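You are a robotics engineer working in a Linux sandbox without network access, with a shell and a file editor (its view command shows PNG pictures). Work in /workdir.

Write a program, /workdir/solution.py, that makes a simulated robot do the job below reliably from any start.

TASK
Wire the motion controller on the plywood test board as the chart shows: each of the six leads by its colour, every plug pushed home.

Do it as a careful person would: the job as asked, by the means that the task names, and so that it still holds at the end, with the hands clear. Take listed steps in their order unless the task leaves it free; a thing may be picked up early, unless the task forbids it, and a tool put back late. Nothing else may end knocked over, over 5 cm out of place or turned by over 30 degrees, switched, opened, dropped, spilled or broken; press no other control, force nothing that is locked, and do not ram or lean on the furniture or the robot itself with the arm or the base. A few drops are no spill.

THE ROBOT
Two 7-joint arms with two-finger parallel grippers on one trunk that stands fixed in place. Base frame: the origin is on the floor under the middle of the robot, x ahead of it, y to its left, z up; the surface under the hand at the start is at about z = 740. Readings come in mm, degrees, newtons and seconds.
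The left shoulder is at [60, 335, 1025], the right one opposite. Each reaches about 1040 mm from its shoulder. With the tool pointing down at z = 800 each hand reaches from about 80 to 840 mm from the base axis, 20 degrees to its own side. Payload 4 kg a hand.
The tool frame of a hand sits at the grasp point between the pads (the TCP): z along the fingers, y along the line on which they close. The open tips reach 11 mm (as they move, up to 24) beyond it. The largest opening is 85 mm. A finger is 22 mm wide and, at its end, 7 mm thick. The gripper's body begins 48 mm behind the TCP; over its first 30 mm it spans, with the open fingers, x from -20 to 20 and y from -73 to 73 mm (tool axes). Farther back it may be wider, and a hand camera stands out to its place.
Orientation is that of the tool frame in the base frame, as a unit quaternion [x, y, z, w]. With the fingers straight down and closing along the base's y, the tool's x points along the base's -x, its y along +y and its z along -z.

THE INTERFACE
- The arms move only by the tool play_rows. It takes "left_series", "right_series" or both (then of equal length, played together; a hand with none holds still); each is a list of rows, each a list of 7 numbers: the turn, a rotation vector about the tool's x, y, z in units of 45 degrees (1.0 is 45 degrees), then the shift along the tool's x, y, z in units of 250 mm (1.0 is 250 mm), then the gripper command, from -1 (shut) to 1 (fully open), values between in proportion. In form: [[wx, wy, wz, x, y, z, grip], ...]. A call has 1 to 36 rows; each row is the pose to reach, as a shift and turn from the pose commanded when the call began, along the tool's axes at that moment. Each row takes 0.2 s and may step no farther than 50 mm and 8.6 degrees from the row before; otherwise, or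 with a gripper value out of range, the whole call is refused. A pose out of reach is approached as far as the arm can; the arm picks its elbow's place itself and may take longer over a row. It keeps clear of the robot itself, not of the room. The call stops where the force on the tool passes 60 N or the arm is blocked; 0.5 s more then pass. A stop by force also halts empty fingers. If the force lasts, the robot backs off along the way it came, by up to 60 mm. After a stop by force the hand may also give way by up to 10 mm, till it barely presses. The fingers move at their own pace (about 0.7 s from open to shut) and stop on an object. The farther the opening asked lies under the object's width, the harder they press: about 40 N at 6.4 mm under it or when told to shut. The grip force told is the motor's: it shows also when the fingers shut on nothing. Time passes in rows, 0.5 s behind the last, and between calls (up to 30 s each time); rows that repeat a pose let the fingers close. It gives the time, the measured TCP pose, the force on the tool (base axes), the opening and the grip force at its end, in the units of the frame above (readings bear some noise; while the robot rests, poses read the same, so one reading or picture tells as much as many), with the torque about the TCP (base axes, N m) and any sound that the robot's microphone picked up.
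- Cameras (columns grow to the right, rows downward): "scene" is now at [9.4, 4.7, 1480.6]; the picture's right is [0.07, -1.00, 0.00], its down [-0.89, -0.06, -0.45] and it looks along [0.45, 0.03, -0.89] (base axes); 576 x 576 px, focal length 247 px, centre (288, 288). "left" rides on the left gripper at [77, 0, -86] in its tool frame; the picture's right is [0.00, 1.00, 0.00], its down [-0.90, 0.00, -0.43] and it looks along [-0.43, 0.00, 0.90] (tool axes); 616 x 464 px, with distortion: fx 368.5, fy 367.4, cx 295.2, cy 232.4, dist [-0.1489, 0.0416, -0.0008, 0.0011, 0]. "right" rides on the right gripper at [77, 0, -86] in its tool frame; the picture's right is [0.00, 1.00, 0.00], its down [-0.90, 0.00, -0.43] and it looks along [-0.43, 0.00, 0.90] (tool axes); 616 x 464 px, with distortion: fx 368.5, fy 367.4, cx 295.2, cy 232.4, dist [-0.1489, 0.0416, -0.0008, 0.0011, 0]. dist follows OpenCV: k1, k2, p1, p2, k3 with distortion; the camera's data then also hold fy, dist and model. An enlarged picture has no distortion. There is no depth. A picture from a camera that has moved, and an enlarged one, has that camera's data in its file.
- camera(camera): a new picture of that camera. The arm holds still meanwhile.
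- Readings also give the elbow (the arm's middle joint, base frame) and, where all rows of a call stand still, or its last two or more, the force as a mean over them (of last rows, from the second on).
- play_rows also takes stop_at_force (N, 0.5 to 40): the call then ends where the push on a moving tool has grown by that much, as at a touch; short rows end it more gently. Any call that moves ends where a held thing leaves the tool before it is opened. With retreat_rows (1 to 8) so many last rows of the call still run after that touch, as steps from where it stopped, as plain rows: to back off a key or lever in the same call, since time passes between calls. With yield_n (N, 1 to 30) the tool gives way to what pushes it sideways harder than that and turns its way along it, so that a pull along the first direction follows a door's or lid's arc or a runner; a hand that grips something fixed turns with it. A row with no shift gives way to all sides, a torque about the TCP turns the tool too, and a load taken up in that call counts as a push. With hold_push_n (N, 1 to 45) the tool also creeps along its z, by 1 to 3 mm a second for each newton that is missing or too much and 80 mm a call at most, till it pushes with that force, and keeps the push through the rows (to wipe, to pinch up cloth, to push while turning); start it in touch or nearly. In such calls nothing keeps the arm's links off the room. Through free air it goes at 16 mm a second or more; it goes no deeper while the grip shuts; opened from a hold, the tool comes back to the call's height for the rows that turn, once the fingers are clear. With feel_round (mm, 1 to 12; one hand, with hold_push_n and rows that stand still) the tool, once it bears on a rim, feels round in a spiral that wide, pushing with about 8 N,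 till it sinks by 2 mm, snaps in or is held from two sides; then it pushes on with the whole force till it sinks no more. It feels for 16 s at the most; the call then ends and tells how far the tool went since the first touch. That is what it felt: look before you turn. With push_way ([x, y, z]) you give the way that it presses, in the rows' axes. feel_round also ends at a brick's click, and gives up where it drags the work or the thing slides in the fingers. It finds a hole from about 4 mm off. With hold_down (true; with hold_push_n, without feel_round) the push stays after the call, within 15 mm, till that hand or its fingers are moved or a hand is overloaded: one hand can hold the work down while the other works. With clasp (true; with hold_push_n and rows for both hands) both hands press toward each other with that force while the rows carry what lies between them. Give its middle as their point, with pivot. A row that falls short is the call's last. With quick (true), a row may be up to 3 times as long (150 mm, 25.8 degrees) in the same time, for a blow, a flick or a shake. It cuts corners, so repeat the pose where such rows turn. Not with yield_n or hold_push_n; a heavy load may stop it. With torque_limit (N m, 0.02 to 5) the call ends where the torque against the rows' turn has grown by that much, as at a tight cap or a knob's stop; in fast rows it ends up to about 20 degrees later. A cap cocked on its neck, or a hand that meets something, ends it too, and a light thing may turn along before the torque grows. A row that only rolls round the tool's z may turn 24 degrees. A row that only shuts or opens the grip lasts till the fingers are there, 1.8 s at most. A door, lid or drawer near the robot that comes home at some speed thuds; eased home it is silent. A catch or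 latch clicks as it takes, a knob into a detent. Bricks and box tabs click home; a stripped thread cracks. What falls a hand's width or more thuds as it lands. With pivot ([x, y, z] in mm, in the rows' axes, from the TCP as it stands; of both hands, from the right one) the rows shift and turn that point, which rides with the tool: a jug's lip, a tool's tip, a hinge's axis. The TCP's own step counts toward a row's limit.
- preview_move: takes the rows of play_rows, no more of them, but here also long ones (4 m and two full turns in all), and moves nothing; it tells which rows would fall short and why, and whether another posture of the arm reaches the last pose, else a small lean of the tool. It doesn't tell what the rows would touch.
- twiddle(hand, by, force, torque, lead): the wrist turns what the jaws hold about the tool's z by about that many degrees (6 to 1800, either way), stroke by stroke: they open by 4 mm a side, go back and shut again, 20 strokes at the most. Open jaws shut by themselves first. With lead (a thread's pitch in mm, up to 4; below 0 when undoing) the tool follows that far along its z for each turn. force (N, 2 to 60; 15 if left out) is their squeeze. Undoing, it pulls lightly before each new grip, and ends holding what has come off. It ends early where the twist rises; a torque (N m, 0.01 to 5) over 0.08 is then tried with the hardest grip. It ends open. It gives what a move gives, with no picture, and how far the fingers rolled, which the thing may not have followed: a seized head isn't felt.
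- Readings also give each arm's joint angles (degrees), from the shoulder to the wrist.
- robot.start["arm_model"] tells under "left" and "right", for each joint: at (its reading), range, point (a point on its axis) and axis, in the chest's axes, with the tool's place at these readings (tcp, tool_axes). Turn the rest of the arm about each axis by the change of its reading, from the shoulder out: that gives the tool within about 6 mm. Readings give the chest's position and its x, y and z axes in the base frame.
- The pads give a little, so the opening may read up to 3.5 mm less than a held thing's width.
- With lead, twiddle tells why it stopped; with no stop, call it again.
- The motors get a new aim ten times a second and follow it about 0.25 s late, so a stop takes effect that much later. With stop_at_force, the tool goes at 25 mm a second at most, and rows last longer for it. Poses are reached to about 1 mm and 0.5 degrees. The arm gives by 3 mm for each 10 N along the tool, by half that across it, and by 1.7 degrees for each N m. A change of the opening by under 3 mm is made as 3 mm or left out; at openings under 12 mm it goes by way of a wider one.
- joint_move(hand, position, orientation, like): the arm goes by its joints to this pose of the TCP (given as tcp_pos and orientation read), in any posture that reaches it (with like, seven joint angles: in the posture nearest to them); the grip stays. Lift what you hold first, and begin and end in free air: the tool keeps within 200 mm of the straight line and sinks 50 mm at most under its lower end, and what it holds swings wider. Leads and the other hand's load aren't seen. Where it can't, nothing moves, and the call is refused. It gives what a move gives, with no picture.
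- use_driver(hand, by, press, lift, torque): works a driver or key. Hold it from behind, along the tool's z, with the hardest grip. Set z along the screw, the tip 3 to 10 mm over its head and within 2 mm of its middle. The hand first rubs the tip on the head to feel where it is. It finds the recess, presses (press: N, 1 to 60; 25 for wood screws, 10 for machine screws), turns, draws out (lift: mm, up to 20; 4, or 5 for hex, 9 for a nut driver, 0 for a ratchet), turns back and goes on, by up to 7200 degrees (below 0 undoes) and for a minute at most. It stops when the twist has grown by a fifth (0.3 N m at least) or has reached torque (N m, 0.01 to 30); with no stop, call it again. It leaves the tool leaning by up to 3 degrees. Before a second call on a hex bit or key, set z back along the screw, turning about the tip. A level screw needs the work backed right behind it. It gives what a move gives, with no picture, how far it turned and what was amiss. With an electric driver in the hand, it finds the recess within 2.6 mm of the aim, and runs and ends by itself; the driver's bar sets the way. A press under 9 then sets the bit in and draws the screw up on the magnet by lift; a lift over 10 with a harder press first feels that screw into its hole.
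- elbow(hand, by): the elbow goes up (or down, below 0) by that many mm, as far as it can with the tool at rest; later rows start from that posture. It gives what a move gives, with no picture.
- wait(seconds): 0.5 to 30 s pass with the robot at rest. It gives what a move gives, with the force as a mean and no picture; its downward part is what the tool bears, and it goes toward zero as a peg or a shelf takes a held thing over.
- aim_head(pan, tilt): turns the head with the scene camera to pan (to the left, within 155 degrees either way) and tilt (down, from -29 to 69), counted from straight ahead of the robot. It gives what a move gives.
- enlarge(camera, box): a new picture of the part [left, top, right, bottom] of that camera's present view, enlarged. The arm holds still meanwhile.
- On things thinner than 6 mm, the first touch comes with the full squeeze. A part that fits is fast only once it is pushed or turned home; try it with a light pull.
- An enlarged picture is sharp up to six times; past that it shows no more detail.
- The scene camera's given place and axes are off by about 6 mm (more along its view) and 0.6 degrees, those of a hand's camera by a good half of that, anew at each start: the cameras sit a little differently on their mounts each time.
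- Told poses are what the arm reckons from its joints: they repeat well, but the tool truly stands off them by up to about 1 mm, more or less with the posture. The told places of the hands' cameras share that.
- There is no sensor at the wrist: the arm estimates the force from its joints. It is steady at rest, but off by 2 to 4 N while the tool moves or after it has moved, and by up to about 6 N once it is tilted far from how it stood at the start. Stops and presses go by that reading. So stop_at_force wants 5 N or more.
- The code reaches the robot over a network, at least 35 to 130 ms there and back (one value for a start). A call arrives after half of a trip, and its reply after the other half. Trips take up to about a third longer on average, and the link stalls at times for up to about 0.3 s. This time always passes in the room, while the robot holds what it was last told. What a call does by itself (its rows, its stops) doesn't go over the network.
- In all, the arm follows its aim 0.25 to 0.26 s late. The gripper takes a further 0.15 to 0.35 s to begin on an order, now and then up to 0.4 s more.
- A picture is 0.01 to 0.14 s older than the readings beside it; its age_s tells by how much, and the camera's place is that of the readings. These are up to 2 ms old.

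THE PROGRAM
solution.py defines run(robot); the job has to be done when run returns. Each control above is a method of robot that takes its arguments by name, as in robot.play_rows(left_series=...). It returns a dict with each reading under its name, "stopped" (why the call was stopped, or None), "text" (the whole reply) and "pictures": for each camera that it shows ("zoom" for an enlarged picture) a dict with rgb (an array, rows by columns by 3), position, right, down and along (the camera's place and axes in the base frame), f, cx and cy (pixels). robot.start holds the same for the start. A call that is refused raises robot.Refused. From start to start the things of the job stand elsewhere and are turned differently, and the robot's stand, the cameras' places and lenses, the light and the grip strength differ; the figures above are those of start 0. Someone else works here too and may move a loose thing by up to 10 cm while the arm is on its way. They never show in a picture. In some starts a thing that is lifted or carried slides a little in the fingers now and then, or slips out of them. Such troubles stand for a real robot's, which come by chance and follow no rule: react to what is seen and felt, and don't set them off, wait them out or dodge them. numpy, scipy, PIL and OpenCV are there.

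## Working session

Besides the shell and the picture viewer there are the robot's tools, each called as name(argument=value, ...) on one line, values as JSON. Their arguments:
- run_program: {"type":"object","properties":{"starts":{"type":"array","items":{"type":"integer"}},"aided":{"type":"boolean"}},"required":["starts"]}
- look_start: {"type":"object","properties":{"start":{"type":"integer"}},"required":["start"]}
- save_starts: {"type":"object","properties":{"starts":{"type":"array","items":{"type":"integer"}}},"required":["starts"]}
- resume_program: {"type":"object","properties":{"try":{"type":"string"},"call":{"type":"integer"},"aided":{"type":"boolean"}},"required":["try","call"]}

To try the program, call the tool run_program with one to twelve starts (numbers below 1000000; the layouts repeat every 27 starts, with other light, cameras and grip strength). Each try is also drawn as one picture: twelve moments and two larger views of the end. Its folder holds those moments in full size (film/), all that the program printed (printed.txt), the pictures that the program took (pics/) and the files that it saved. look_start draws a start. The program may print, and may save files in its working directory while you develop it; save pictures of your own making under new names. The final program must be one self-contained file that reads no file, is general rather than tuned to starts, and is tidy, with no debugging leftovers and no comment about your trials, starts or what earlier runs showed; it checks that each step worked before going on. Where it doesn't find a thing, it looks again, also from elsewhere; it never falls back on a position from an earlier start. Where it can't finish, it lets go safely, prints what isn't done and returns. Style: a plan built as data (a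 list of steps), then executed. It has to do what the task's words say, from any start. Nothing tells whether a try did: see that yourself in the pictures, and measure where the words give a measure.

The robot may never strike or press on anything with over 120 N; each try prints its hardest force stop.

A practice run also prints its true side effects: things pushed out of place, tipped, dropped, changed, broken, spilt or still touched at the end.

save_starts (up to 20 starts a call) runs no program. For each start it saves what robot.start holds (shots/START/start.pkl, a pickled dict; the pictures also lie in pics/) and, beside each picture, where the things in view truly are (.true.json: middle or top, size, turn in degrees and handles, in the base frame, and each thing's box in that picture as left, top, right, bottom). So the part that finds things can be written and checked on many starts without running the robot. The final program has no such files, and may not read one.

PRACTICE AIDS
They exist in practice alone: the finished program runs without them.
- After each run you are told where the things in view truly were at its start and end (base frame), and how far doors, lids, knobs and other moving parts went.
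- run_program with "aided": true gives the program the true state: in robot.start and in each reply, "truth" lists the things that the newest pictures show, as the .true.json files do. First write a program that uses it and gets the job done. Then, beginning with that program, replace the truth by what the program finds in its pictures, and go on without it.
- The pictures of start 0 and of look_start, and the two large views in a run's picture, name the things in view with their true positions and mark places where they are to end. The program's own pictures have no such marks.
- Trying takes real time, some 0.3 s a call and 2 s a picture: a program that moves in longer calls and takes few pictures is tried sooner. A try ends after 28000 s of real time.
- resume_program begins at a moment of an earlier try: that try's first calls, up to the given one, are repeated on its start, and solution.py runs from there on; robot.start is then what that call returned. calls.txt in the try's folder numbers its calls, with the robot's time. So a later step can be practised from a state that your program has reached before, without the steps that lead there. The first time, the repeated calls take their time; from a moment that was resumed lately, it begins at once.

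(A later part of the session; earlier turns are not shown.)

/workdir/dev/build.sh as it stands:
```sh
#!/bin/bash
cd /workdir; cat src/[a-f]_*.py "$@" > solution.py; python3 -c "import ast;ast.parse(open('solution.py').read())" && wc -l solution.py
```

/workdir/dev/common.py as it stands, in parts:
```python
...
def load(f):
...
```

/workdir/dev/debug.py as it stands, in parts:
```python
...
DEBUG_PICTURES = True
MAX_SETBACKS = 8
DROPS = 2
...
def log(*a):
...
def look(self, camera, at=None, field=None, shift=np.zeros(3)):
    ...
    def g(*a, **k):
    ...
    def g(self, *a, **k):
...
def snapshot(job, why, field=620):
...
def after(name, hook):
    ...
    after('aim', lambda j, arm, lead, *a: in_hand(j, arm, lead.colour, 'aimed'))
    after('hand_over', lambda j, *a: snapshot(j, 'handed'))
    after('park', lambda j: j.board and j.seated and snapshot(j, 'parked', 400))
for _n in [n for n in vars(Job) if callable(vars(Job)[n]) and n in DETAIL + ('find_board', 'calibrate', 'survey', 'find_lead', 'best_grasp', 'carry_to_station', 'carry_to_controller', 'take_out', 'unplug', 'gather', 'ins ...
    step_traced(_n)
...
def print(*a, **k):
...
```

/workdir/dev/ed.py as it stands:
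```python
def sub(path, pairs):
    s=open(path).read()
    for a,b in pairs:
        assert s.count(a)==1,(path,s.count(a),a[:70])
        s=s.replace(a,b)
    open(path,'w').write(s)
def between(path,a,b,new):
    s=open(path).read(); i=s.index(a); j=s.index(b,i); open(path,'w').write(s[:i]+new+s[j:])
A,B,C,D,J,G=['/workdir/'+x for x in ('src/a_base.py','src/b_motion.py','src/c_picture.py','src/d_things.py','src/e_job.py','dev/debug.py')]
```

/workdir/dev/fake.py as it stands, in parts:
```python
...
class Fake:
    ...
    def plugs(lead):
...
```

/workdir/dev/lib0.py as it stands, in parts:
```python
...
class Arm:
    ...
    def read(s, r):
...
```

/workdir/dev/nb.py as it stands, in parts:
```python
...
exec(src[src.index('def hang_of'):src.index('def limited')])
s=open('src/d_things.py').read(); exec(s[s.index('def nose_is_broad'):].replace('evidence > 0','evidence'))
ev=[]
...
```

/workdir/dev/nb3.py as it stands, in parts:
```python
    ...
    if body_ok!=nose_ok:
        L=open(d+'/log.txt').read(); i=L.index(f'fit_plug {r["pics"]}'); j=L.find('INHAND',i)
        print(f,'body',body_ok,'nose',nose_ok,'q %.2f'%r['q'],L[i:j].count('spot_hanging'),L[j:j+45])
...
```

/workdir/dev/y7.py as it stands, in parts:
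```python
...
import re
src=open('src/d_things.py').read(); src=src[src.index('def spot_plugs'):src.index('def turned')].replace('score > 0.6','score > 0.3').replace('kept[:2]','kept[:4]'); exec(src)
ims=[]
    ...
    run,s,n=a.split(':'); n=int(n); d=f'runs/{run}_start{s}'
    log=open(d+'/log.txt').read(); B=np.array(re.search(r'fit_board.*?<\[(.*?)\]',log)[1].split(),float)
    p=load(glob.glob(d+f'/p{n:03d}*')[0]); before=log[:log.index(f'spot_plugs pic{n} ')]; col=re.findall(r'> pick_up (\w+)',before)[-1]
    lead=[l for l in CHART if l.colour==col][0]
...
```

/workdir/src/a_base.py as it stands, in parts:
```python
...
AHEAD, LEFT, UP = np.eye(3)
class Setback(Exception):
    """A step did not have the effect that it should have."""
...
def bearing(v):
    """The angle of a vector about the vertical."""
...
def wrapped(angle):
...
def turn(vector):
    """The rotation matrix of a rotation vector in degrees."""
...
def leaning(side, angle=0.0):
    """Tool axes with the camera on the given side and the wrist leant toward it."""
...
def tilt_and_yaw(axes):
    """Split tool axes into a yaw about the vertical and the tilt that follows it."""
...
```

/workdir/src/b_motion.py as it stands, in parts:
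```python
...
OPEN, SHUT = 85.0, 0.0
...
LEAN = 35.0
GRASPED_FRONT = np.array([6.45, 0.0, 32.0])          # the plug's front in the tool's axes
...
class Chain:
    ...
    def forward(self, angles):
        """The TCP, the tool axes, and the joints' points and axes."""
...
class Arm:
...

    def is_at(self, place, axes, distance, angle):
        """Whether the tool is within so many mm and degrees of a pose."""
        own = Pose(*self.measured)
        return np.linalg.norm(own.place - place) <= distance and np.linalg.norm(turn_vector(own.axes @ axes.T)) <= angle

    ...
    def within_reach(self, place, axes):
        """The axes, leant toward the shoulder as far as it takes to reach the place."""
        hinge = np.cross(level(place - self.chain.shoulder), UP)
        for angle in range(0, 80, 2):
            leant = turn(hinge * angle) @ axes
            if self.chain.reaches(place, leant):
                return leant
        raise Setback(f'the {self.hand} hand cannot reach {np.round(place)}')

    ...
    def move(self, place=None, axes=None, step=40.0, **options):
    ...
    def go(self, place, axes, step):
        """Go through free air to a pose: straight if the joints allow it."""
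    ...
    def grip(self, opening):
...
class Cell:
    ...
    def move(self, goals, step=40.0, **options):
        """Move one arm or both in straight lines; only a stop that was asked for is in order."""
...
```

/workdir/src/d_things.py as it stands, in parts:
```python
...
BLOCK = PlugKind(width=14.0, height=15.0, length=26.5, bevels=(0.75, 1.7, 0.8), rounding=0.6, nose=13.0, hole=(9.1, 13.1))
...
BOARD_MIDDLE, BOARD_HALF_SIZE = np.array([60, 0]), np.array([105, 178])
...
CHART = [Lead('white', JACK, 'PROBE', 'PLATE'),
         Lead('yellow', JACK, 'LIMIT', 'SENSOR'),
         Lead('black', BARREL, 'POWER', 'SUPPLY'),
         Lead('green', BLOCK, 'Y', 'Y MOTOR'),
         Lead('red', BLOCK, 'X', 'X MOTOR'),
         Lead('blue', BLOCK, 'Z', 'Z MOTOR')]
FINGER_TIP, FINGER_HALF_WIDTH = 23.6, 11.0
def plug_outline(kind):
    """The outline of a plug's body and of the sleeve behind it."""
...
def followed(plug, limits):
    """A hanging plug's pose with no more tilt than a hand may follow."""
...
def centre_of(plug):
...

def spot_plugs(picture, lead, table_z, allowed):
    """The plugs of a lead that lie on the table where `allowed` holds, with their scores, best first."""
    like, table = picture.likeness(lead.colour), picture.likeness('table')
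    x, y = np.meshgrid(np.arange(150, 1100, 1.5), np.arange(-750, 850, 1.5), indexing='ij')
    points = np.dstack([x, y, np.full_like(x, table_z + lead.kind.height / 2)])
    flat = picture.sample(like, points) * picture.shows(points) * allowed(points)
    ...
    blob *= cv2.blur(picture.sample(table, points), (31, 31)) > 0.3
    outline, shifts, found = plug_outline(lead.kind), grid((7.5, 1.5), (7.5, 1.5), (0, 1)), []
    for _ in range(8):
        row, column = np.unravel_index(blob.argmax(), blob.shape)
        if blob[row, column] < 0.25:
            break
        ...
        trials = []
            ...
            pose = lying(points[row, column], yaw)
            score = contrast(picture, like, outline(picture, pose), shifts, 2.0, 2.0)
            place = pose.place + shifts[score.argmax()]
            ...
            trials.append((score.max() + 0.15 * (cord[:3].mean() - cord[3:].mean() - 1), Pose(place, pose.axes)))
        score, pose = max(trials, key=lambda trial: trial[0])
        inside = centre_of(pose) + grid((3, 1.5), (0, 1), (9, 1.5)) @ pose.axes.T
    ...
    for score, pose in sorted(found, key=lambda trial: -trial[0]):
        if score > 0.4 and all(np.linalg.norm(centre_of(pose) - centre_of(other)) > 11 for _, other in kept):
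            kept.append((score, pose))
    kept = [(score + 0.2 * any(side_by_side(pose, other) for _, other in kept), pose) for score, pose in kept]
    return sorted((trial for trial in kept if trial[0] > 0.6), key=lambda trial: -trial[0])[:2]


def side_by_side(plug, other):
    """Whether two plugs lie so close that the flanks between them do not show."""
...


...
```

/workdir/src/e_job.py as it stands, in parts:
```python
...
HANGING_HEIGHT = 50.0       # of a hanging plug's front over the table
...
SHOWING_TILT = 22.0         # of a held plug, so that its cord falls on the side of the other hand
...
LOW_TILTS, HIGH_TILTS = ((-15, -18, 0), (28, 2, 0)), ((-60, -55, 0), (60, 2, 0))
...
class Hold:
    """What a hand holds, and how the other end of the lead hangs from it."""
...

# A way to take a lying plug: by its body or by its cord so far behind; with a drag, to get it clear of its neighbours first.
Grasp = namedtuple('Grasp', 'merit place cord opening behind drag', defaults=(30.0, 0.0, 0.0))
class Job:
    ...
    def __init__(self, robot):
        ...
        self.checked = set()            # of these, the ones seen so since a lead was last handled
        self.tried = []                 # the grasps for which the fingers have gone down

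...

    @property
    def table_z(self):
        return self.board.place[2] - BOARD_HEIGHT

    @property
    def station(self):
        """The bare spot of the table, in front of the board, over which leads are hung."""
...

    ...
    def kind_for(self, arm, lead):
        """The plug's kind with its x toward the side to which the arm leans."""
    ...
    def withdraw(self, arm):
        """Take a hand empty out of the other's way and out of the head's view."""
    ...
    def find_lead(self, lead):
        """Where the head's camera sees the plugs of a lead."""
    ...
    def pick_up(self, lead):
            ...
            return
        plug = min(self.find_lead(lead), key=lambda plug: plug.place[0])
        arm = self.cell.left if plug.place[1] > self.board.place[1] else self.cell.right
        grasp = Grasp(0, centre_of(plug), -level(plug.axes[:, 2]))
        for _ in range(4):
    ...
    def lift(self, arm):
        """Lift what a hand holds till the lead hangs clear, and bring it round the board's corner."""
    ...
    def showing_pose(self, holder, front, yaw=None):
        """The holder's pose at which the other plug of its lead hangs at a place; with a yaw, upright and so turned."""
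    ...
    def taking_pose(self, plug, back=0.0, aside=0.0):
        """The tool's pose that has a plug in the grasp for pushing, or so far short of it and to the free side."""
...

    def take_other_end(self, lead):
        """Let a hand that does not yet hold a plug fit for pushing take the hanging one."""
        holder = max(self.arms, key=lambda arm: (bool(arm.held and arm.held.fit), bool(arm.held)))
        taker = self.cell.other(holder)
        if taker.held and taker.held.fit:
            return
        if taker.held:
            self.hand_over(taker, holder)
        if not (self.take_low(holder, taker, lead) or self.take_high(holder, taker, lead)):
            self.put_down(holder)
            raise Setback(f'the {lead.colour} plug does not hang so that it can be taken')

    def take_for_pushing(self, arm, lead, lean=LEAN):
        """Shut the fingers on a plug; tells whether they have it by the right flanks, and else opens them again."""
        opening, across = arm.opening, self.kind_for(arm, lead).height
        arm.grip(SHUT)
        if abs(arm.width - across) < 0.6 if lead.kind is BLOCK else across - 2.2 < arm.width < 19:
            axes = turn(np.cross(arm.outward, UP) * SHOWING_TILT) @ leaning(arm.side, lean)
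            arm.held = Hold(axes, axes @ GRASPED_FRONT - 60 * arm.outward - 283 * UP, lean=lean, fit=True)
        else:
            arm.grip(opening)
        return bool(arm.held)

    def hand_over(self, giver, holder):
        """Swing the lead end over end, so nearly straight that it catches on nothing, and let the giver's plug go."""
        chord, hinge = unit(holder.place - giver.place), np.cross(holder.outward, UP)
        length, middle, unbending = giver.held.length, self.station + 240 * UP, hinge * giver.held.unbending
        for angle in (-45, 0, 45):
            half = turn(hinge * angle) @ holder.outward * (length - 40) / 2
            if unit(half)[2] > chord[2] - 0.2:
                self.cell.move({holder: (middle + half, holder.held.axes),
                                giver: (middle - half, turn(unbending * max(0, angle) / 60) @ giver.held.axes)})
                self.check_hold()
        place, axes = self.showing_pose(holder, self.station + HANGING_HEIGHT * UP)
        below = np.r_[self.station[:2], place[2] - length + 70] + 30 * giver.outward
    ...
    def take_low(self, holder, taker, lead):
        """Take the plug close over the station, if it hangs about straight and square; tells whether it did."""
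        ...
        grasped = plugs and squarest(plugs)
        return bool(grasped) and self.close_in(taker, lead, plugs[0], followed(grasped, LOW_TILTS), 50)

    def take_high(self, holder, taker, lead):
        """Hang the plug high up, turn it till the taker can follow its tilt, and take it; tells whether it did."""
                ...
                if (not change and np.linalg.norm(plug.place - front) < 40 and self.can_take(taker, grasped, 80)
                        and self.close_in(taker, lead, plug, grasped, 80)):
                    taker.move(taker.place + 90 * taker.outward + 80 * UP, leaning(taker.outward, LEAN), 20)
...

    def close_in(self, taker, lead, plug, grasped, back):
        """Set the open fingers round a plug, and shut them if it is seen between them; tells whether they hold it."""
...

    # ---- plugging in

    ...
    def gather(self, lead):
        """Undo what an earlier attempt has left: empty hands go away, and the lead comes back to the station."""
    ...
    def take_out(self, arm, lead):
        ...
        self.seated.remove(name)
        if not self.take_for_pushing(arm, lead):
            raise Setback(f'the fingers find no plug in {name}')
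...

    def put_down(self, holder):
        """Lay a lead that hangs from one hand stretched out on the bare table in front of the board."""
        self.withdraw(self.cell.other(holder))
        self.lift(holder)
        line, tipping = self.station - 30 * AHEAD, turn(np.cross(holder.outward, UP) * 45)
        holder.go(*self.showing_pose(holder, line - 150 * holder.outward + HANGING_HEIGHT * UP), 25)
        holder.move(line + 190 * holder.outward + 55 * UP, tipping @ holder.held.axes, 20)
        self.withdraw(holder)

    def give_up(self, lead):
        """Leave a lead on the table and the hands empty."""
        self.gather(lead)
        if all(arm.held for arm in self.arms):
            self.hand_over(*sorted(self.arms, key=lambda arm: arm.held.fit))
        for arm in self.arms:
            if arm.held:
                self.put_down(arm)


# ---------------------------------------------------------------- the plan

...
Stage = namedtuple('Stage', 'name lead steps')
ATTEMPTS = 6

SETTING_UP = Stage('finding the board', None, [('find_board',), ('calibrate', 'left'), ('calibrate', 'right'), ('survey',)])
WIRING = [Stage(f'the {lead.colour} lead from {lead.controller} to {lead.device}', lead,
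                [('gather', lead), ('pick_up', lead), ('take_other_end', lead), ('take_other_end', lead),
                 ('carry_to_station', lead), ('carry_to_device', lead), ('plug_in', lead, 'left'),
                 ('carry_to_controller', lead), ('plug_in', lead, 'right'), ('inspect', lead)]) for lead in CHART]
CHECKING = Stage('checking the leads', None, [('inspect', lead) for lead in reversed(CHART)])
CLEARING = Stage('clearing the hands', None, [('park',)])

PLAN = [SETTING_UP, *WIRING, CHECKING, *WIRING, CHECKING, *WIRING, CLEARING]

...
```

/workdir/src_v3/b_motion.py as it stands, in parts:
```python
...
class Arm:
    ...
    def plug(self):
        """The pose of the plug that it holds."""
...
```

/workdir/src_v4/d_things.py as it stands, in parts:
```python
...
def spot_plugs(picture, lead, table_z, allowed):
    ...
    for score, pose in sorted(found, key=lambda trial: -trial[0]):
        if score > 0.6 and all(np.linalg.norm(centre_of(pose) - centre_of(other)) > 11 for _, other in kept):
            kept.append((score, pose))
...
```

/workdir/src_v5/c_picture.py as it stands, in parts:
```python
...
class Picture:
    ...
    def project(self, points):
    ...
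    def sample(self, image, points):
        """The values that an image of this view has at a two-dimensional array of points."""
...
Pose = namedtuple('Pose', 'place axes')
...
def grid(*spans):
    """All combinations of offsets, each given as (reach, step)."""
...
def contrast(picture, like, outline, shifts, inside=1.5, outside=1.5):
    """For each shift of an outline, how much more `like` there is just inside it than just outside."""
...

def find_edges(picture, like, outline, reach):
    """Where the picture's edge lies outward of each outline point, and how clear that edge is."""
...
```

```bash
cd /workdir; cp -r src src_v6; cat > /tmp/e1.py <<'EOF'
exec(open('/workdir/dev/ed.py').read())
sub(B,[('''        """The axes, leant toward the shoulder as far as it takes to reach the place."""''','''        """The axes, leant toward the shoulder or away from it as far as it takes to reach the place."""'''),
 ("for angle in range(0, 80, 2):","for angle in sorted(range(-20, 80, 2), key=abs):")])
sub(C,[('''def find_edges(''','''def shift_to_edges(picture, outline):
    """The shift across a view that lays an outline best on edges of any colour."""
    shifts, logs = grid((10, 0.5), (10, 0.5)) @ picture.axes[:, :2].T, np.log(picture.rgb + 5)
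    inner, outer = (picture.sample(logs, outline.points + shifts[:, None] + gap * outline.outward) for gap in (-0.5, 0.5))
    return shifts[np.minimum(np.linalg.norm(inner - outer, axis=2), 0.25).mean(1).argmax()]


def find_edges(''')])
between(J,"    def take_other_end(","    def hand_over(",'''    def take_other_end(self, lead):
        """Let a hand that does not yet hold a plug fit for pushing take the hanging one."""
        holder = max(self.arms, key=lambda arm: (bool(arm.held and arm.held.fit), bool(arm.held)))
        taker = self.cell.other(holder)
        if taker.held and taker.held.fit:
            return
        if taker.held:
            self.hand_over(taker, holder)
        if holder.is_turned_away:
            self.turn_round(holder)
        if not (self.take_low(holder, taker, lead) or self.take_high(holder, taker, lead)):
            self.put_down(holder)
            raise Setback(f'the {lead.colour} plug does not hang so that it can be taken')

    def take_for_pushing(self, arm, lead, side, lean=LEAN):
        """Shut the fingers on a plug; tells whether they have it by the right flanks, and else opens them again."""
        opening, across, other = arm.opening, self.kind_for(arm, lead).height, self.cell.other(arm)
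        arm.grip(SHUT)
        if abs(arm.width - across) < 0.6 if lead.kind is BLOCK else across - 2.2 < arm.width < 19:
            arm.held = pushing_hold(arm, side, lean)
            if arm.is_turned_away and other.held:
                other.held.fit = False
        else:
            arm.grip(opening)
        return bool(arm.held)

    def turn_round(self, holder):
        """Turn a hand to its own side.  The wrist has to go the long way, so the lead must hang free meanwhile."""
        self.withdraw(self.cell.other(holder))
        for yaw in (0, 120, 240):
            holder.go(*self.showing_pose(holder, self.station + 1.5 * HANGING_HEIGHT * UP, yaw), 20)
        holder.held = pushing_hold(holder, holder.side, holder.held.lean)

''')
sub(J,[('''# A way to take a lying plug''','''def pushing_hold(arm, side, lean):
    """The hold of a hand that has a plug in the grasp for pushing, with its camera toward a side."""
    axes = turn(np.cross(arm.outward, UP) * SHOWING_TILT) @ leaning(side, lean)
    return Hold(axes, axes @ GRASPED_FRONT - 60 * arm.outward - 283 * UP, lean=lean, fit=True)


# A way to take a lying plug'''),
 ("self.close_in(taker, lead, plugs[0], followed(grasped, LOW_TILTS), 50)","self.close_in(taker, lead, plugs[0], followed(grasped, LOW_TILTS), 50, taker.side)"),
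 ("self.close_in(taker, lead, plug, grasped, 80)):","self.close_in(taker, lead, plug, grasped, 80, taker.outward)):"),
 ("if not self.take_for_pushing(arm, lead):","if not self.take_for_pushing(arm, lead, arm.side):"),
 ("[('gather', lead), ('pick_up', lead), ('take_other_end', lead), ('take_other_end', lead),","[('gather', lead), ('pick_up', lead), *[('take_other_end', lead)] * 3,"),
 ("""        plug = min(self.find_lead(lead), key=lambda plug: plug.place[0])
        arm = self.cell.left if plug.place[1] > self.board.place[1] else self.cell.right
""","""        plug = min(self.find_lead(lead), key=lambda plug: (
            sum(np.linalg.norm(plug.place - place) < 20 for place in self.visited), plug.place[0]))
        self.visited.append(plug.place)
        arm = self.cell.left if plug.place[1] > self.board.place[1] else self.cell.right
"""),
 ("""        self.tried = [] ""","""        self.visited = []               # the places of the lying plugs to which a hand has gone
        self.tried = [] """),
 ("ATTEMPTS = 6","ATTEMPTS = 4"),
 ("PLAN = [SETTING_UP, *WIRING, CHECKING, *WIRING, CHECKING, *WIRING, CLEARING]","""# A lead that resists is put down and begun afresh at once; what is still missing after that has two more rounds.
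PLAN = [SETTING_UP, *[stage for stage in WIRING for _ in range(2)], CHECKING, *WIRING, CHECKING, *WIRING, CLEARING]"""),
])
between(J,"    def close_in(","    # ---- plugging in",'''    def close_in(self, taker, lead, plug, grasped, back, side):
        """Set the open fingers round a plug, and shut them if it is seen between them; tells whether they hold it."""
        taker.move(*self.taking_pose(grasped, back), step=15)
        outline, shift = plug_outline(self.kind_for(taker, lead)), np.zeros(3)
        for _ in range(2):
            taker.move(*self.taking_pose(Pose(grasped.place + shift, grasped.axes)), step=15)
            picture = taker.look(centre_of(plug), 70)
            last, shift = shift, shift_to_edges(picture, outline(picture, plug))
            if np.linalg.norm(shift - last) < 2.5:
                nose = plug.axes[:, 2] @ taker.axes
                return self.take_for_pushing(taker, lead, side, math.degrees(math.atan2(nose[0], nose[2])))
            if np.linalg.norm(shift) > 7:
                break
        return False

''')
between(J,"    def put_down(","# ---------------------------------------------------------------- the plan",'''    def put_down(self, holder):
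        """Lay a lead that hangs from one hand stretched out on the bare table, the cord trailing behind the gripper's back."""
        self.withdraw(self.cell.other(holder))
        self.lift(holder)
        line, yaw = self.station - 30 * AHEAD, bearing(LEFT) - bearing(holder.held.axes[:, 0])
        holder.go(*self.showing_pose(holder, line - 150 * LEFT + HANGING_HEIGHT * UP, yaw), 25)
        holder.move(line + 190 * LEFT + 45 * UP, turn(AHEAD * 30) @ leaning(LEFT), 20)
        self.withdraw(holder)

    def give_up(self, lead):
        """Leave a lead on the table and the hands empty."""
        with suppress(Setback):
            self.gather(lead)
        holders = sorted((arm for arm in self.arms if arm.held), key=lambda arm: arm.place[2])
        if holders:
            self.put_down(holders[-1])


''')
sub(B,[('''    def is_at(self''','''    @property
    def is_turned_away(self):
        """Whether it holds a plug for pushing, but with the camera to another side than its own."""
        return self.held.fit and self.held.axes[:, 0] @ self.side < 0.5

    def is_at(self''')])
EOF
python3 /tmp/e1.py; cat dev/fake.py | head -120
```

```text
"""kinematic fake robot: checks logic and reach without pictures"""
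exec(open('/workdir/dev/common.py').read())
import random
class Fake:
    class Refused(Exception): pass
    def __init__(s,n,slip=0):
        s.start=pickle.load(open(f'/workdir/shots/{n}/start.pkl','rb')); s.r=dict(s.start); s.t=0; s.slip=slip
        s.ch={h:Chain(s.start,h) for h in ('left','right')}
        s.q={h:np.array(s.start[h+'_joint angles']) for h in s.ch}
        s.pose={h:(np.array(s.start[h+'_tcp_pos']),Rotation.from_quat(s.start[h+'_orientation']).as_matrix()) for h in s.ch}
        s.w={h:85. for h in s.ch}; s.want=13; s.minmargin=99; s.notes=[]; s.bad={}; s.gaps={}
    def reply(s,text='',stopped=None):
        r=dict(s.r); r.update(text=text,stopped=stopped,time_s=s.t)
        for h in s.ch:
            r[h+'_tcp_pos']=s.pose[h][0].tolist(); r[h+'_orientation']=Rotation.from_matrix(s.pose[h][1]).as_quat().tolist()
            r[h+'_joint angles']=s.q[h].tolist(); r[h+'_grip_width']=s.w[h]
        return r
    def play_rows(s,**k):
        track={h:[s.q[h]] for h in s.ch}
        for h in s.ch:
            rows=k.get(h+'_series')
            if not rows: continue
            p0,R0=s.pose[h]; last=(p0,R0)
            for row in rows:
                p,R=p0+R0@np.array(row[3:6])*250,R0@turn(np.array(row[:3])*45)
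                assert np.linalg.norm(p-last[0])<=50 and np.linalg.norm(turn_vector(R@last[1].T))<=8.6,'step'
                last=(p,R); q=s.ch[h].inverse(p,R,s.q[h])
                if q is None: s.notes.append(f"noik {h} {p}"); continue
                # drift toward elbow-up
                s.q[h]=q; track[h].append(q); m=np.minimum(q-s.ch[h].low,s.ch[h].high-q)
                if m.min()<3: s.bad.setdefault((h,int(m.argmin())+1,[f.function for f in __import__('inspect').stack()[1:8] if 'e_job' in f.filename][0]),[]).append(round(m.min()))
                if m.min()<s.minmargin: s.minmargin=m.min(); s.where=(h,int(m.argmin())+1,np.round(p))
            s.pose[h]=last; o=(row[6]+1)/2*85
            if o>1: s.w[h]=o
            elif s.w[h]>20: s.w[h]=s.want
            elif random.random()<s.slip: s.w[h]=0.3
        g=min(_gap(s,{h:t[min(i,len(t)-1)] for h,t in track.items()}) for i in range(0,max(map(len,track.values()))+1,2)); w='/'.join([f.function for f in __import__('inspect').stack()[1:9] if 'e_job' in f.filename][:2]); s.gaps[w]=min(g,s.gaps.get(w,999))
        s.t+=0.5+0.2*len(rows or k.get('left_series'))
        if 'feel_round' in k: return s.reply('first touch: [1, 2, -14.0]\nheard: snap' if random.random()>s.slip*10 else 'first touch: [1, 2, -0.1]','x')
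        return s.reply()
    def joint_move(s,hand,position,orientation,like):
        w=[f.function for f in __import__('inspect').stack()[1:9] if 'e_job' in f.filename]; w[0]!='withdraw' and s.notes.append(f'swing {hand} {w[:2]}'); s.q[hand]=np.array(like); s.pose[hand]=(np.array(position),Rotation.from_quat(orientation).as_matrix()); s.t+=4; return s.reply()
    def wait(s,seconds): s.t+=seconds; return s.reply()
    def aim_head(s,**k): return s.reply()
def _gap(s,q):
    def skel(h):
        tcp,tool,p,_=s.ch[h].forward(q[h]); t=np.linspace(0,1,12)[:,None]
        return np.vstack([a+(b-a)*t for a,b in ((p[3],p[5]),(p[5],tcp),(tcp+tool@[77,0,-86],tcp+tool@[77,0,-120]))])
    return round(np.linalg.norm(skel('left')[:,None]-skel('right')[None],axis=2).min())
def stub(n,robot):
    g=globals(); T=truths(n)
    pic=Picture(robot.start['pictures']['scene']); pic.table_colour=pic.colour_at((np.array([400,50,740.])+grid((60,4),(250,4),(0,1)))[None])
    B,_=_spot_board(pic,740)
    Cell.look=lambda *a,**k: pic
    g['spot_board']=lambda *a:(B,1.); g['fit_board']=lambda *a:(B,1.); g['fit_fingers']=lambda p,tool,w:(tool,1.)
    g['fit_socket']=lambda p,s,h:(s,1.); g['fit_plug']=lambda v,k,e,*a:(e,1. if random.random()>robot.slip*3 else 0.); g['search_plug']=lambda v,o,e,*a:e
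    def sh(v,k,e,*a):
        f=sys._getframe(1).f_locals; holder=f['holder']; H=holder.held
        if not hasattr(H,'true'):
            t=np.r_[np.random.normal(0,WILD,2),np.random.normal(0,2*WILD)]; t[:2]*=min(1,70/(np.linalg.norm(t[:2])+1e-9))
            H.true=(H.drop+np.random.normal(0,WILD/2,3),turn(t*[1,1,0])@turn(t*UP)@leaning(f['taker'].side)); robot.count['hang']+=1
        spin=turn(UP*(f['yaw'] or 0)); robot.count['low' if f['yaw'] is None else 'high']+=1
        return Pose(holder.place+spin@H.true[0],spin@H.true[1]),1. if random.random()>robot.slip*3 else 0.
    def tfp(self,arm,lead,*a):
        robot.want=self.kind_for(arm,lead).height; return _tfp(self,arm,lead,*a)
    Job.take_for_pushing=tfp; robot.count=__import__('collections').Counter()
    g['spot_hanging']=sh; pic.likeness=lambda c:0; pic.differs_from=lambda o:False
    Picture.colour_at=lambda *a:0; g['is_empty']=lambda *a: random.random()<robot.slip*5
    def plugs(lead):
        robot.want=lead.kind.width+.2
        out=[]
        for t in T:
            if t['name']==lead.colour+' plug':
                c=np.array(t['centre'],float); L=[u for u in T if u['name']==lead.colour+' lead']
                d=c-np.array(L[0]['centre']) if L else -np.sign(c[1]-B.place[1])*LEFT
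                out.append((1.,lying(c,math.degrees(math.atan2(d[1],d[0])))))
        return out or [(1.,lying(B.place+[30,280,-36],-90))]
    g['spot_plugs']=lambda p,lead,*a:plugs(lead)
    def bg(self,arm,lead,last):
        near=last.place
        p=min((p for _,p in plugs(lead)),key=lambda p:np.linalg.norm(centre_of(p)-near)); return Grasp(1.,centre_of(p),-level(p.axes[:,2]),26,0)
    Job.best_grasp=bg
WILD=float(os.environ.get('WILD',0)); _spot_board=spot_board; _tfp=Job.take_for_pushing; _colour_at=Picture.colour_at
if __name__=='__main__':
    slip=float(sys.argv[1])
    for n in map(int,sys.argv[2:]):
        random.seed(n); np.random.seed(n); Picture.colour_at=_colour_at; r=Fake(n%27,slip); stub(n%27,r); t=time.time(); run(r)
        print('start',n,'sim time %.0f'%r.t,'margin %.0f'%r.minmargin,r.where,r.notes[:6],{k:(len(v),min(v)) for k,v in r.bad.items()},{k:v for k,v in r.gaps.items() if v<170},dict(r.count),'cpu %.0f'%(time.time()-t),flush=True)
```

```bash
cd /workdir; python3 - <<'EOF'
s=open('dev/fake.py').read()
s=s.replace("g['search_plug']=lambda v,o,e,*a:e","g['shift_to_edges']=lambda *a:np.zeros(3)")
s=s.replace("        s.t+=0.5+0.2*len","""        if all(1<w<20 for w in s.w.values()):
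            for h,t in track.items():
                y=[tilt_and_yaw(s.ch[h].forward(q)[1])[1] for q in t]; tot=sum(wrapped(b-a) for a,b in zip(y,y[1:]))
                if abs(tot)>100: s.notes.append(f'WRAP {h} {tot:.0f} {w}')
        s.t+=0.5+0.2*len""")
open('dev/fake.py','w').write(s)
EOF
WILD=35 python3 dev/fake.py 0.01 0 3 9 10 14 26 2>&1 | grep -v "^Setback" | cut -c1-900
```

```text
start 0 sim time 4025 margin -9 ('right', 6, array([ 486.,  -72., 1242.])) ['WRAP right -139 take_high/take_other_end', 'WRAP right -157 take_high/take_other_end', 'WRAP right 120 take_high/take_other_end', 'WRAP right 190 take_high/take_other_end', 'WRAP left 144 take_high/take_other_end', 'WRAP left 138 take_high/take_other_end'] {('right', 6, 'take_high'): (45, -9), ('right', 6, 'hand_over'): (5, -7), ('left', 6, 'show'): (3, 2), ('left', 6, 'take_high'): (29, -4), ('left', 6, 'hand_over'): (2, -2), ('right', 4, 'close_in'): (8, 0)} {'rise/withdraw': 161, 'withdraw/gather': 161, 'views/show': 158, 'show/take_high': 159, 'views/look_closely': 158, 'take_high/take_other_end': 151, 'close_in/take_high': 158, 'hand_over/take_other_end': 130, 'withdraw/turn_round': 131} {'hang': 31, 'low': 38, 'high': 63} cpu 31
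start 3 sim time 2528 margin 1 ('right', 6, array([ 484.,  -98., 1221.])) ['WRAP right -129 take_high/take_other_end', 'WRAP right 213 take_high/take_other_end', 'WRAP left 242 take_high/take_other_end', 'WRAP left 242 take_high/take_other_end', 'WRAP right -173 take_high/take_other_end', 'WRAP right -115 take_high/take_other_end'] {('right', 6, 'take_high'): (23, 1), ('right', 6, 'hand_over'): (2, 2), ('left', 6, 'take_high'): (6, 1), ('left', 6, 'hand_over'): (1, 2)} {'rise/withdraw': 137, 'views/show': 164, 'withdraw/take_high': 137, 'hand_over/take_other_end': 152, 'withdraw/turn_round': 152} {'hang': 18, 'low': 24, 'high': 41} cpu 20
start 9 sim time 3015 margin -1 ('left', 6, array([ 451.,   80., 1236.])) ['WRAP left 227 take_high/take_other_end', 'WRAP right -111 take_high/take_other_end', 'WRAP left 130 take_high/take_other_end', 'WRAP right 128 take_high/take_other_end', 'WRAP right 120 take_high/take_other_end', 'WRAP left 156 take_high/take_other_end'] {('right', 7, 'show'): (2, 2), ('right', 6, 'take_high'): (19, -1), ('right', 6, 'hand_over'): (2, 0), ('left', 6, 'take_high'): (37, -1), ('left', 6, 'hand_over'): (3, 0), ('left', 6, 'show'): (3, 3)} {'rise/withdraw': 130, 'views/show': 165, 'views/look_closely': 165, 'withdraw/take_high': 130, 'take_for_pushing/close_in': 160, 'hand_over/take_other_end': 153, 'withdraw/turn_round': 153, 'close_in/take_low': 160} {'hang': 25, 'low': 31, 'high': 43} cpu 21
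start 10 sim time 2052 margin -1 ('right', 6, array([ 408.,  -44., 1238.])) ['WRAP right -177 take_high/take_other_end', 'WRAP left 166 take_high/take_other_end', 'WRAP right 180 take_high/take_other_end', 'WRAP right 180 take_high/take_other_end', 'WRAP left 211 take_high/take_other_end', 'WRAP right 174 take_high/take_other_end'] {('right', 6, 'take_high'): (21, -1), ('right', 6, 'hand_over'): (3, 0), ('left', 6, 'show'): (12, 1), ('left', 6, 'take_high'): (32, 1), ('left', 6, 'hand_over'): (1, 3)} {'rise/withdraw': 147, 'views/show': 142, 'withdraw/take_high': 147, 'show/take_high': 150, 'views/look_closely': 142, 'take_high/take_other_end': 144, 'close_in/take_high': 145, 'hand_over/take_other_end': 145, 'carry_to/carry_to_station': 158, 'withdraw/turn_round': 145} {'hang': 16, 'low': 21, 'high': 28} cpu 16
start 14 sim time 2555 margin 1 ('left', 6, array([ 438.,   53., 1228.])) ['WRAP right -128 take_high/take_other_end', 'WRAP left 203 take_high/take_other_end', 'WRAP right 146 take_high/take_other_end', 'WRAP right 146 take_high/take_other_end', 'WRAP left 227 take_high/take_other_end', 'WRAP left 141 take_high/take_other_end'] {('left', 6, 'show'): (6, 1), ('left', 6, 'take_high'): (23, 1), ('left', 6, 'hand_over'): (1, 2)} {'views/show': 166, 'views/look_closely': 166, 'take_high/take_other_end': 156, 'hand_over/take_other_end': 153, 'withdraw/turn_round': 153, 'close_in/take_low': 167} {'hang': 22, 'low': 25, 'high': 38} cpu 20
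start 26 sim time 2144 margin 1 ('left', 6, array([ 324.,   45., 1236.])) ['WRAP right -144 take_high/take_other_end', 'WRAP right -144 take_high/take_other_end', 'WRAP left 241 take_high/take_other_end', 'WRAP right 175 take_high/take_other_end', 'WRAP right 168 take_high/take_other_end', 'WRAP right 224 take_high/take_other_end'] {('left', 6, 'show'): (5, 1), ('left', 6, 'take_high'): (6, 1)} {'views/show': 148, 'show/take_high': 162, 'views/look_closely': 148, 'take_high/take_other_end': 147, 'close_in/take_high': 152, 'hand_over/take_other_end': 153, 'carry_to/carry_to_station': 160, 'withdraw/turn_round': 153} {'hang': 18, 'low': 22, 'high': 28} cpu 15
```

```bash
cd /workdir; cat > dev/sp.py <<'EOF'
"""regression of spot_plugs on stored pictures: usage sp.py part parts"""
exec(open('/workdir/dev/common.py').read())
import re
src=open('src/d_things.py').read(); src=src[src.index('def spot_plugs'):src.index('def side_by')].replace('score > 0.6','score > 0.3').replace('trial[0] > 0.6','trial[0] > 0.3').replace('[:2]\n','[:4]\n')
V={'old':src,'new':open('/tmp/newspot.py').read()} 
F={}
for k,v in V.items(): g=dict(globals()); exec(v,g); F[k]=g['spot_plugs']
jobs=[]
for d in sorted(glob.glob('runs/02[01]_*'))+sorted(glob.glob('runs/018_*')):
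    log=open(d+'/log.txt').read(); B=np.array(re.search(r'fit_board.*?<\[(.*?)\]',log)[1].split(),float); seen={}
    for m in re.finditer(r'spot_plugs pic(\d+) ',log):
        before=log[:m.start()]; col=re.findall(r'> pick_up (\w+)',before)[-1]
        again=len(re.findall('< pick_up None',before[before.index('> pick_up '+col):]))>0
        if col!='black' and (again or int(m[1])%4==0): jobs.append((d,int(m[1]),col,B,again))
out=[]
for d,n,col,B,again in jobs[int(sys.argv[1])::int(sys.argv[2])]:
    p=load(glob.glob(d+f'/p{n:03d}*')[0]); lead=[l for l in CHART if l.colour==col][0]
    bare=lambda pts: ~np.all(np.abs(pts[...,:2]-B[:2]-BOARD_MIDDLE)<BOARD_HALF_SIZE,axis=-1)
    al=(lambda pts: bare(pts)&(p.project(pts)[...,1] < p.project(p.tool[0]+p.tool[1]@[12,0,FINGER_TIP])[1])&(np.linalg.norm((pts-p.tool[0])[...,:2],axis=-1)<160)) if hasattr(p,'tool') else bare
    T=[np.array(t['centre']) for t in p.truth if t['name']==col+' plug']
    for k,f in F.items():
        for sc,q in f(p,lead,B[2]-42,al):
            e=min([np.linalg.norm((centre_of(q)+2.3*q.axes[:,2]-t)[:2]) for t in T] or [-1])
            out.append((k,d,n,col,hasattr(p,'tool'),again,sc,e,centre_of(q),q.axes[:,2]))
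pickle.dump(out,open(f'/tmp/sp{sys.argv[1]}.pkl','wb')); print(len(jobs))
EOF
python3 - <<'EOF'
src=open('/workdir/src/d_things.py').read(); src=src[src.index('def spot_plugs'):src.index('def side_by')].replace('trial[0] > 0.6','trial[0] > 0.3').replace('[:2]\n','[:4]\n')
a=src.index("            score = contrast"); b=src.index("        score, pose = max")
src=src[:a]+'''            score = contrast(picture, like, outline(picture, pose), shifts, 2.0, 2.6)
            pose = Pose(pose.place + shifts[score.argmax()], pose.axes)
            probes = (pose.place + PROBES @ pose.axes.T - points[0, 0])[..., :2] / 1.5
            cord = near[tuple(np.clip(np.round(probes), 0, np.array(near.shape) - 1).astype(int).T)].mean(0)
            trials.append((score.max() + 0.15 * (cord[1:].max() - cord[0] - 1), pose))
'''+src[b:]
src='''PROBES=np.array([np.outer([22,28,34],UP)]+[-35*UP+np.outer([7,13,19],turn(LEFT*a)@-UP) for a in (-45,-22,0,22,45)])
'''+src
open('/tmp/newspot.py','w').write(src)
EOF
(timeout 560 python3 dev/sp.py 0 2 & timeout 560 python3 dev/sp.py 1 2; wait)
```

```text
130
130
```

```bash
cd /workdir; cat > dev/sp2.py <<'EOF'
import pickle,numpy as np
R=pickle.load(open('/tmp/sp0.pkl','rb'))+pickle.load(open('/tmp/sp1.pkl','rb'))
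for hand in (False,True):
  for k in ('old','new'):
    r=[x for x in R if x[0]==k and x[4]==hand]
    t=sorted([x for x in r if 0<=x[7]<(6 if hand else 14)],key=lambda x:x[6]); f=sorted([x for x in r if x[7]>=(6 if hand else 14)],key=lambda x:-x[6])
    print('hand' if hand else 'scene',k,len(t),'true: pct',np.round(np.percentile([x[6] for x in t],[0,5,25,50]),2),'err',np.round(np.percentile([x[7] for x in t],[50,95]),1))
    print('   low true',[(x[1][5:].replace('_start',':'),x[2],x[3][0],round(float(x[6]),2)) for x in t[:7]])
    print('   high false',[(x[1][5:].replace('_start',':'),x[2],x[3][0],round(float(x[6]),2),round(x[7])) for x in f[:9]])
EOF
python3 dev/sp2.py
```

```text
scene old 55 true: pct [0.51 0.63 0.82 0.89] err [ 8.4 13.3]
   low true [('020:9', 340, 'r', 0.51), ('020:14', 83, 'w', 0.59), ('020:14', 100, 'w', 0.6), ('020:9', 211, 'r', 0.64), ('021:26', 81, 'y', 0.72), ('020:26', 191, 'g', 0.73), ('020:14', 83, 'w', 0.74)]
   high false [('018:9', 32, 'y', 1.0, 14), ('020:9', 212, 'r', 0.98, 19), ('020:9', 301, 'r', 0.94, 14), ('020:14', 228, 'r', 0.92, 14), ('020:9', 340, 'r', 0.9, 15), ('020:14', 228, 'r', 0.9, 15), ('020:14', 299, 'w', 0.86, 281), ('018:9', 116, 'g', 0.83, 21), ('020:22', 148, 'r', 0.83, 21)]
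scene new 56 true: pct [0.53 0.65 0.84 0.9 ] err [ 8.6 13.4]
   low true [('020:9', 340, 'r', 0.53), ('021:26', 81, 'y', 0.56), ('020:14', 100, 'w', 0.62), ('020:14', 83, 'w', 0.66), ('020:9', 211, 'r', 0.67), ('021:26', 81, 'y', 0.73), ('020:26', 191, 'g', 0.73)]
   high false [('018:9', 32, 'y', 1.0, 14), ('020:9', 212, 'r', 0.99, 18), ('020:9', 301, 'r', 0.98, 14), ('021:9', 99, 'w', 0.96, 15), ('021:9', 103, 'w', 0.96, 15), ('021:9', 95, 'w', 0.96, 15), ('020:14', 228, 'r', 0.93, 14), ('020:9', 340, 'r', 0.9, 15), ('020:14', 228, 'r', 0.9, 15)]
hand old 77 true: pct [0.51 0.66 0.84 0.94] err [1.8 4.5]
   low true [('021:9', 100, 'w', 0.51), ('021:9', 104, 'w', 0.52), ('021:9', 96, 'w', 0.54), ('020:9', 145, 'r', 0.65), ('020:14', 84, 'w', 0.66), ('018:22', 108, 'g', 0.68), ('018:22', 108, 'g', 0.69)]
   high false [('020:14', 84, 'w', 0.58, 20), ('021:9', 104, 'w', 0.54, 14), ('021:9', 100, 'w', 0.53, 13), ('021:9', 96, 'w', 0.53, 14), ('020:26', 192, 'g', 0.5, 17), ('021:14', 44, 'y', 0.5, 21), ('020:26', 217, 'g', 0.5, 15), ('021:10', 113, 'w', 0.49, 22), ('020:14', 85, 'w', 0.47, 25)]
hand new 76 true: pct [0.68 0.78 0.9  0.95] err [2.1 4.4]
   low true [('020:9', 145, 'r', 0.68), ('018:22', 108, 'g', 0.7), ('018:5', 92, 'g', 0.72), ('018:5', 92, 'g', 0.76), ('021:9', 100, 'w', 0.78), ('018:4', 164, 'b', 0.79), ('020:14', 84, 'w', 0.79)]
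   high false [('018:22', 108, 'g', 0.71, 6), ('021:10', 66, 'w', 0.68, 9), ('020:14', 84, 'w', 0.65, 20), ('020:14', 85, 'w', 0.61, 22), ('020:14', 86, 'w', 0.59, 22), ('021:14', 44, 'y', 0.56, 21), ('021:10', 113, 'w', 0.52, 22), ('021:10', 66, 'w', 0.51, 19), ('018:4', 164, 'b', 0.51, 21)]
```

```bash
cd /workdir; cat > /tmp/e2.py <<'EOF'
exec(open('/workdir/dev/ed.py').read())
between(D,"            score = contrast(picture, like, outline(picture, pose), shifts, 2.0, 2.0)","        score, pose = max(trials",'''            score = contrast(picture, like, outline(picture, pose), shifts, 2.0, 2.6)
            pose = Pose(pose.place + shifts[score.argmax()], pose.axes)
            cells = np.round((pose.place + probes @ pose.axes.T - points[0, 0])[..., :2] / 1.5)
            ahead, *behind = near[tuple(np.clip(cells, 0, np.array(near.shape) - 1).astype(int).T)].mean(0)
            trials.append((score.max() + 0.15 * (max(behind) - ahead - 1), pose))
''')
sub(D,[('''    outline, shifts, found = plug_outline(lead.kind), grid((7.5, 1.5), (7.5, 1.5), (0, 1)), []
''','''    outline, shifts, found = plug_outline(lead.kind), grid((7.5, 1.5), (7.5, 1.5), (0, 1)), []
    probes = np.array([np.outer([22, 28, 34], UP),                # where no cord should be, and where it may leave
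                       *(np.outer([7, 13, 19], turn(LEFT * kink) @ -UP) - 35 * UP for kink in (-45, -22, 0, 22, 45))])
''')])
EOF
python3 /tmp/e2.py; python3 dev/y7.py 021:10:66 020:14:84 021:9:96 021:26:81
```

```text
(no output)
```

View /workdir/out/a.png

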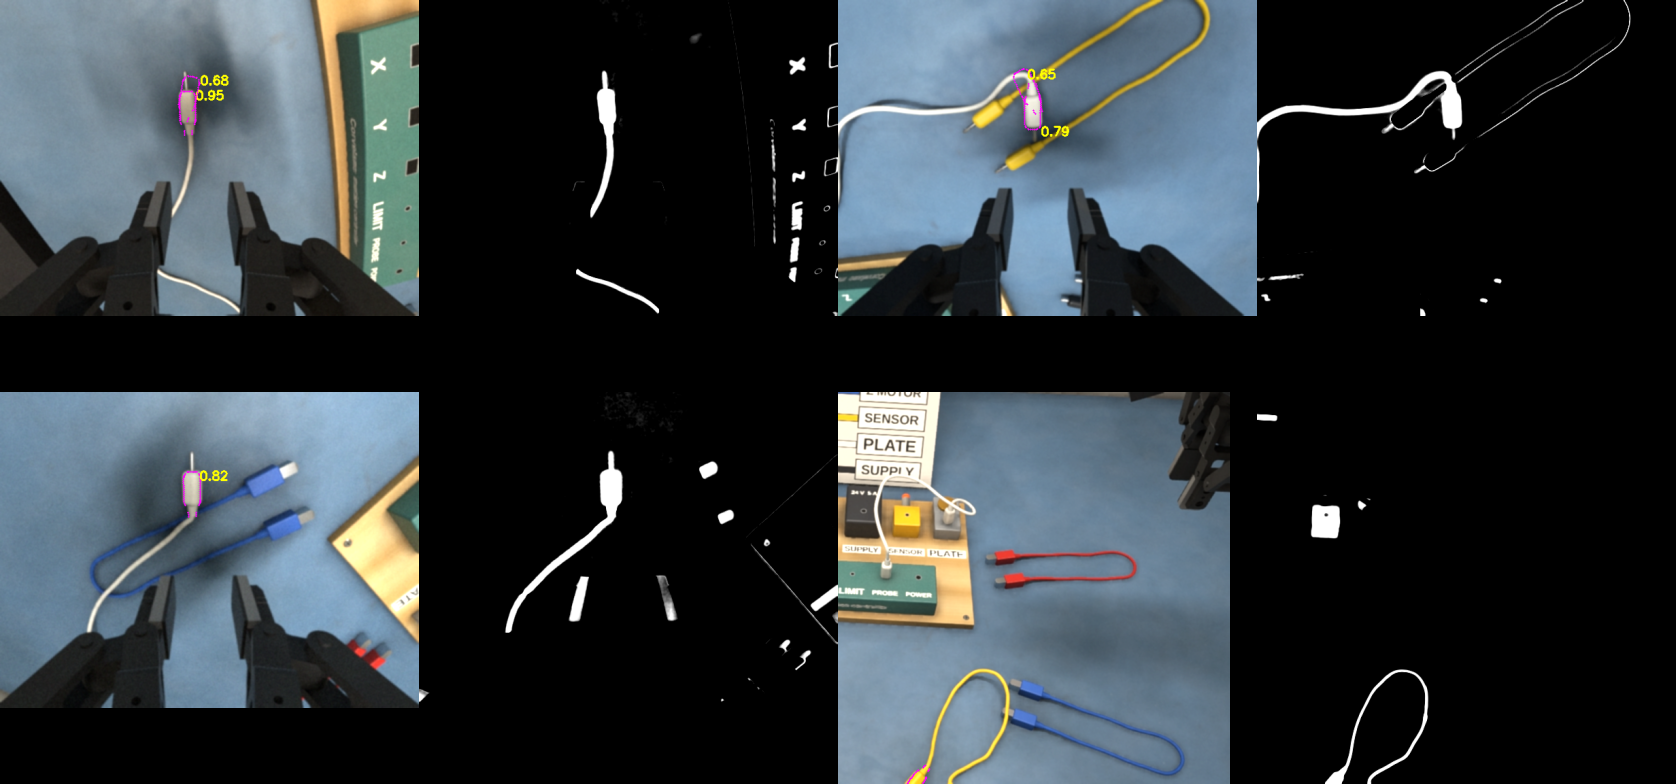

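```bash
cd /workdir; cat > /tmp/e3.py <<'EOF'
exec(open('/workdir/dev/ed.py').read())
sub(D,[("if score > 0.4 and all(np.linalg.norm(centre_of(pose) - centre_of(other)) > 11 for _, other in kept):","if score > 0.4 and not any(overlap(other, pose) for _, other in kept):"),
('''def side_by_side(''','''def overlap(plug, other):
    """Whether two finds are too close to be two plugs."""
    across, _, along = np.abs((centre_of(other) - centre_of(plug)) @ plug.axes)
    return across < 10.5 and along < 24


def side_by_side(''')])
sub(G,[("MAX_SETBACKS = 8","MAX_SETBACKS = 10"),("'put_down', 'withdraw')]","'put_down', 'withdraw', 'turn_round')]"),
("    after('hand_over', lambda j, *a: snapshot(j, 'handed'))","    after('hand_over', lambda j, *a: snapshot(j, 'handed'))\n    after('turn_round', lambda j, *a: snapshot(j, 'turned', 800))")])
EOF
python3 /tmp/e3.py; dev/build.sh dev/debug.py
```

```text
1682 solution.py
```

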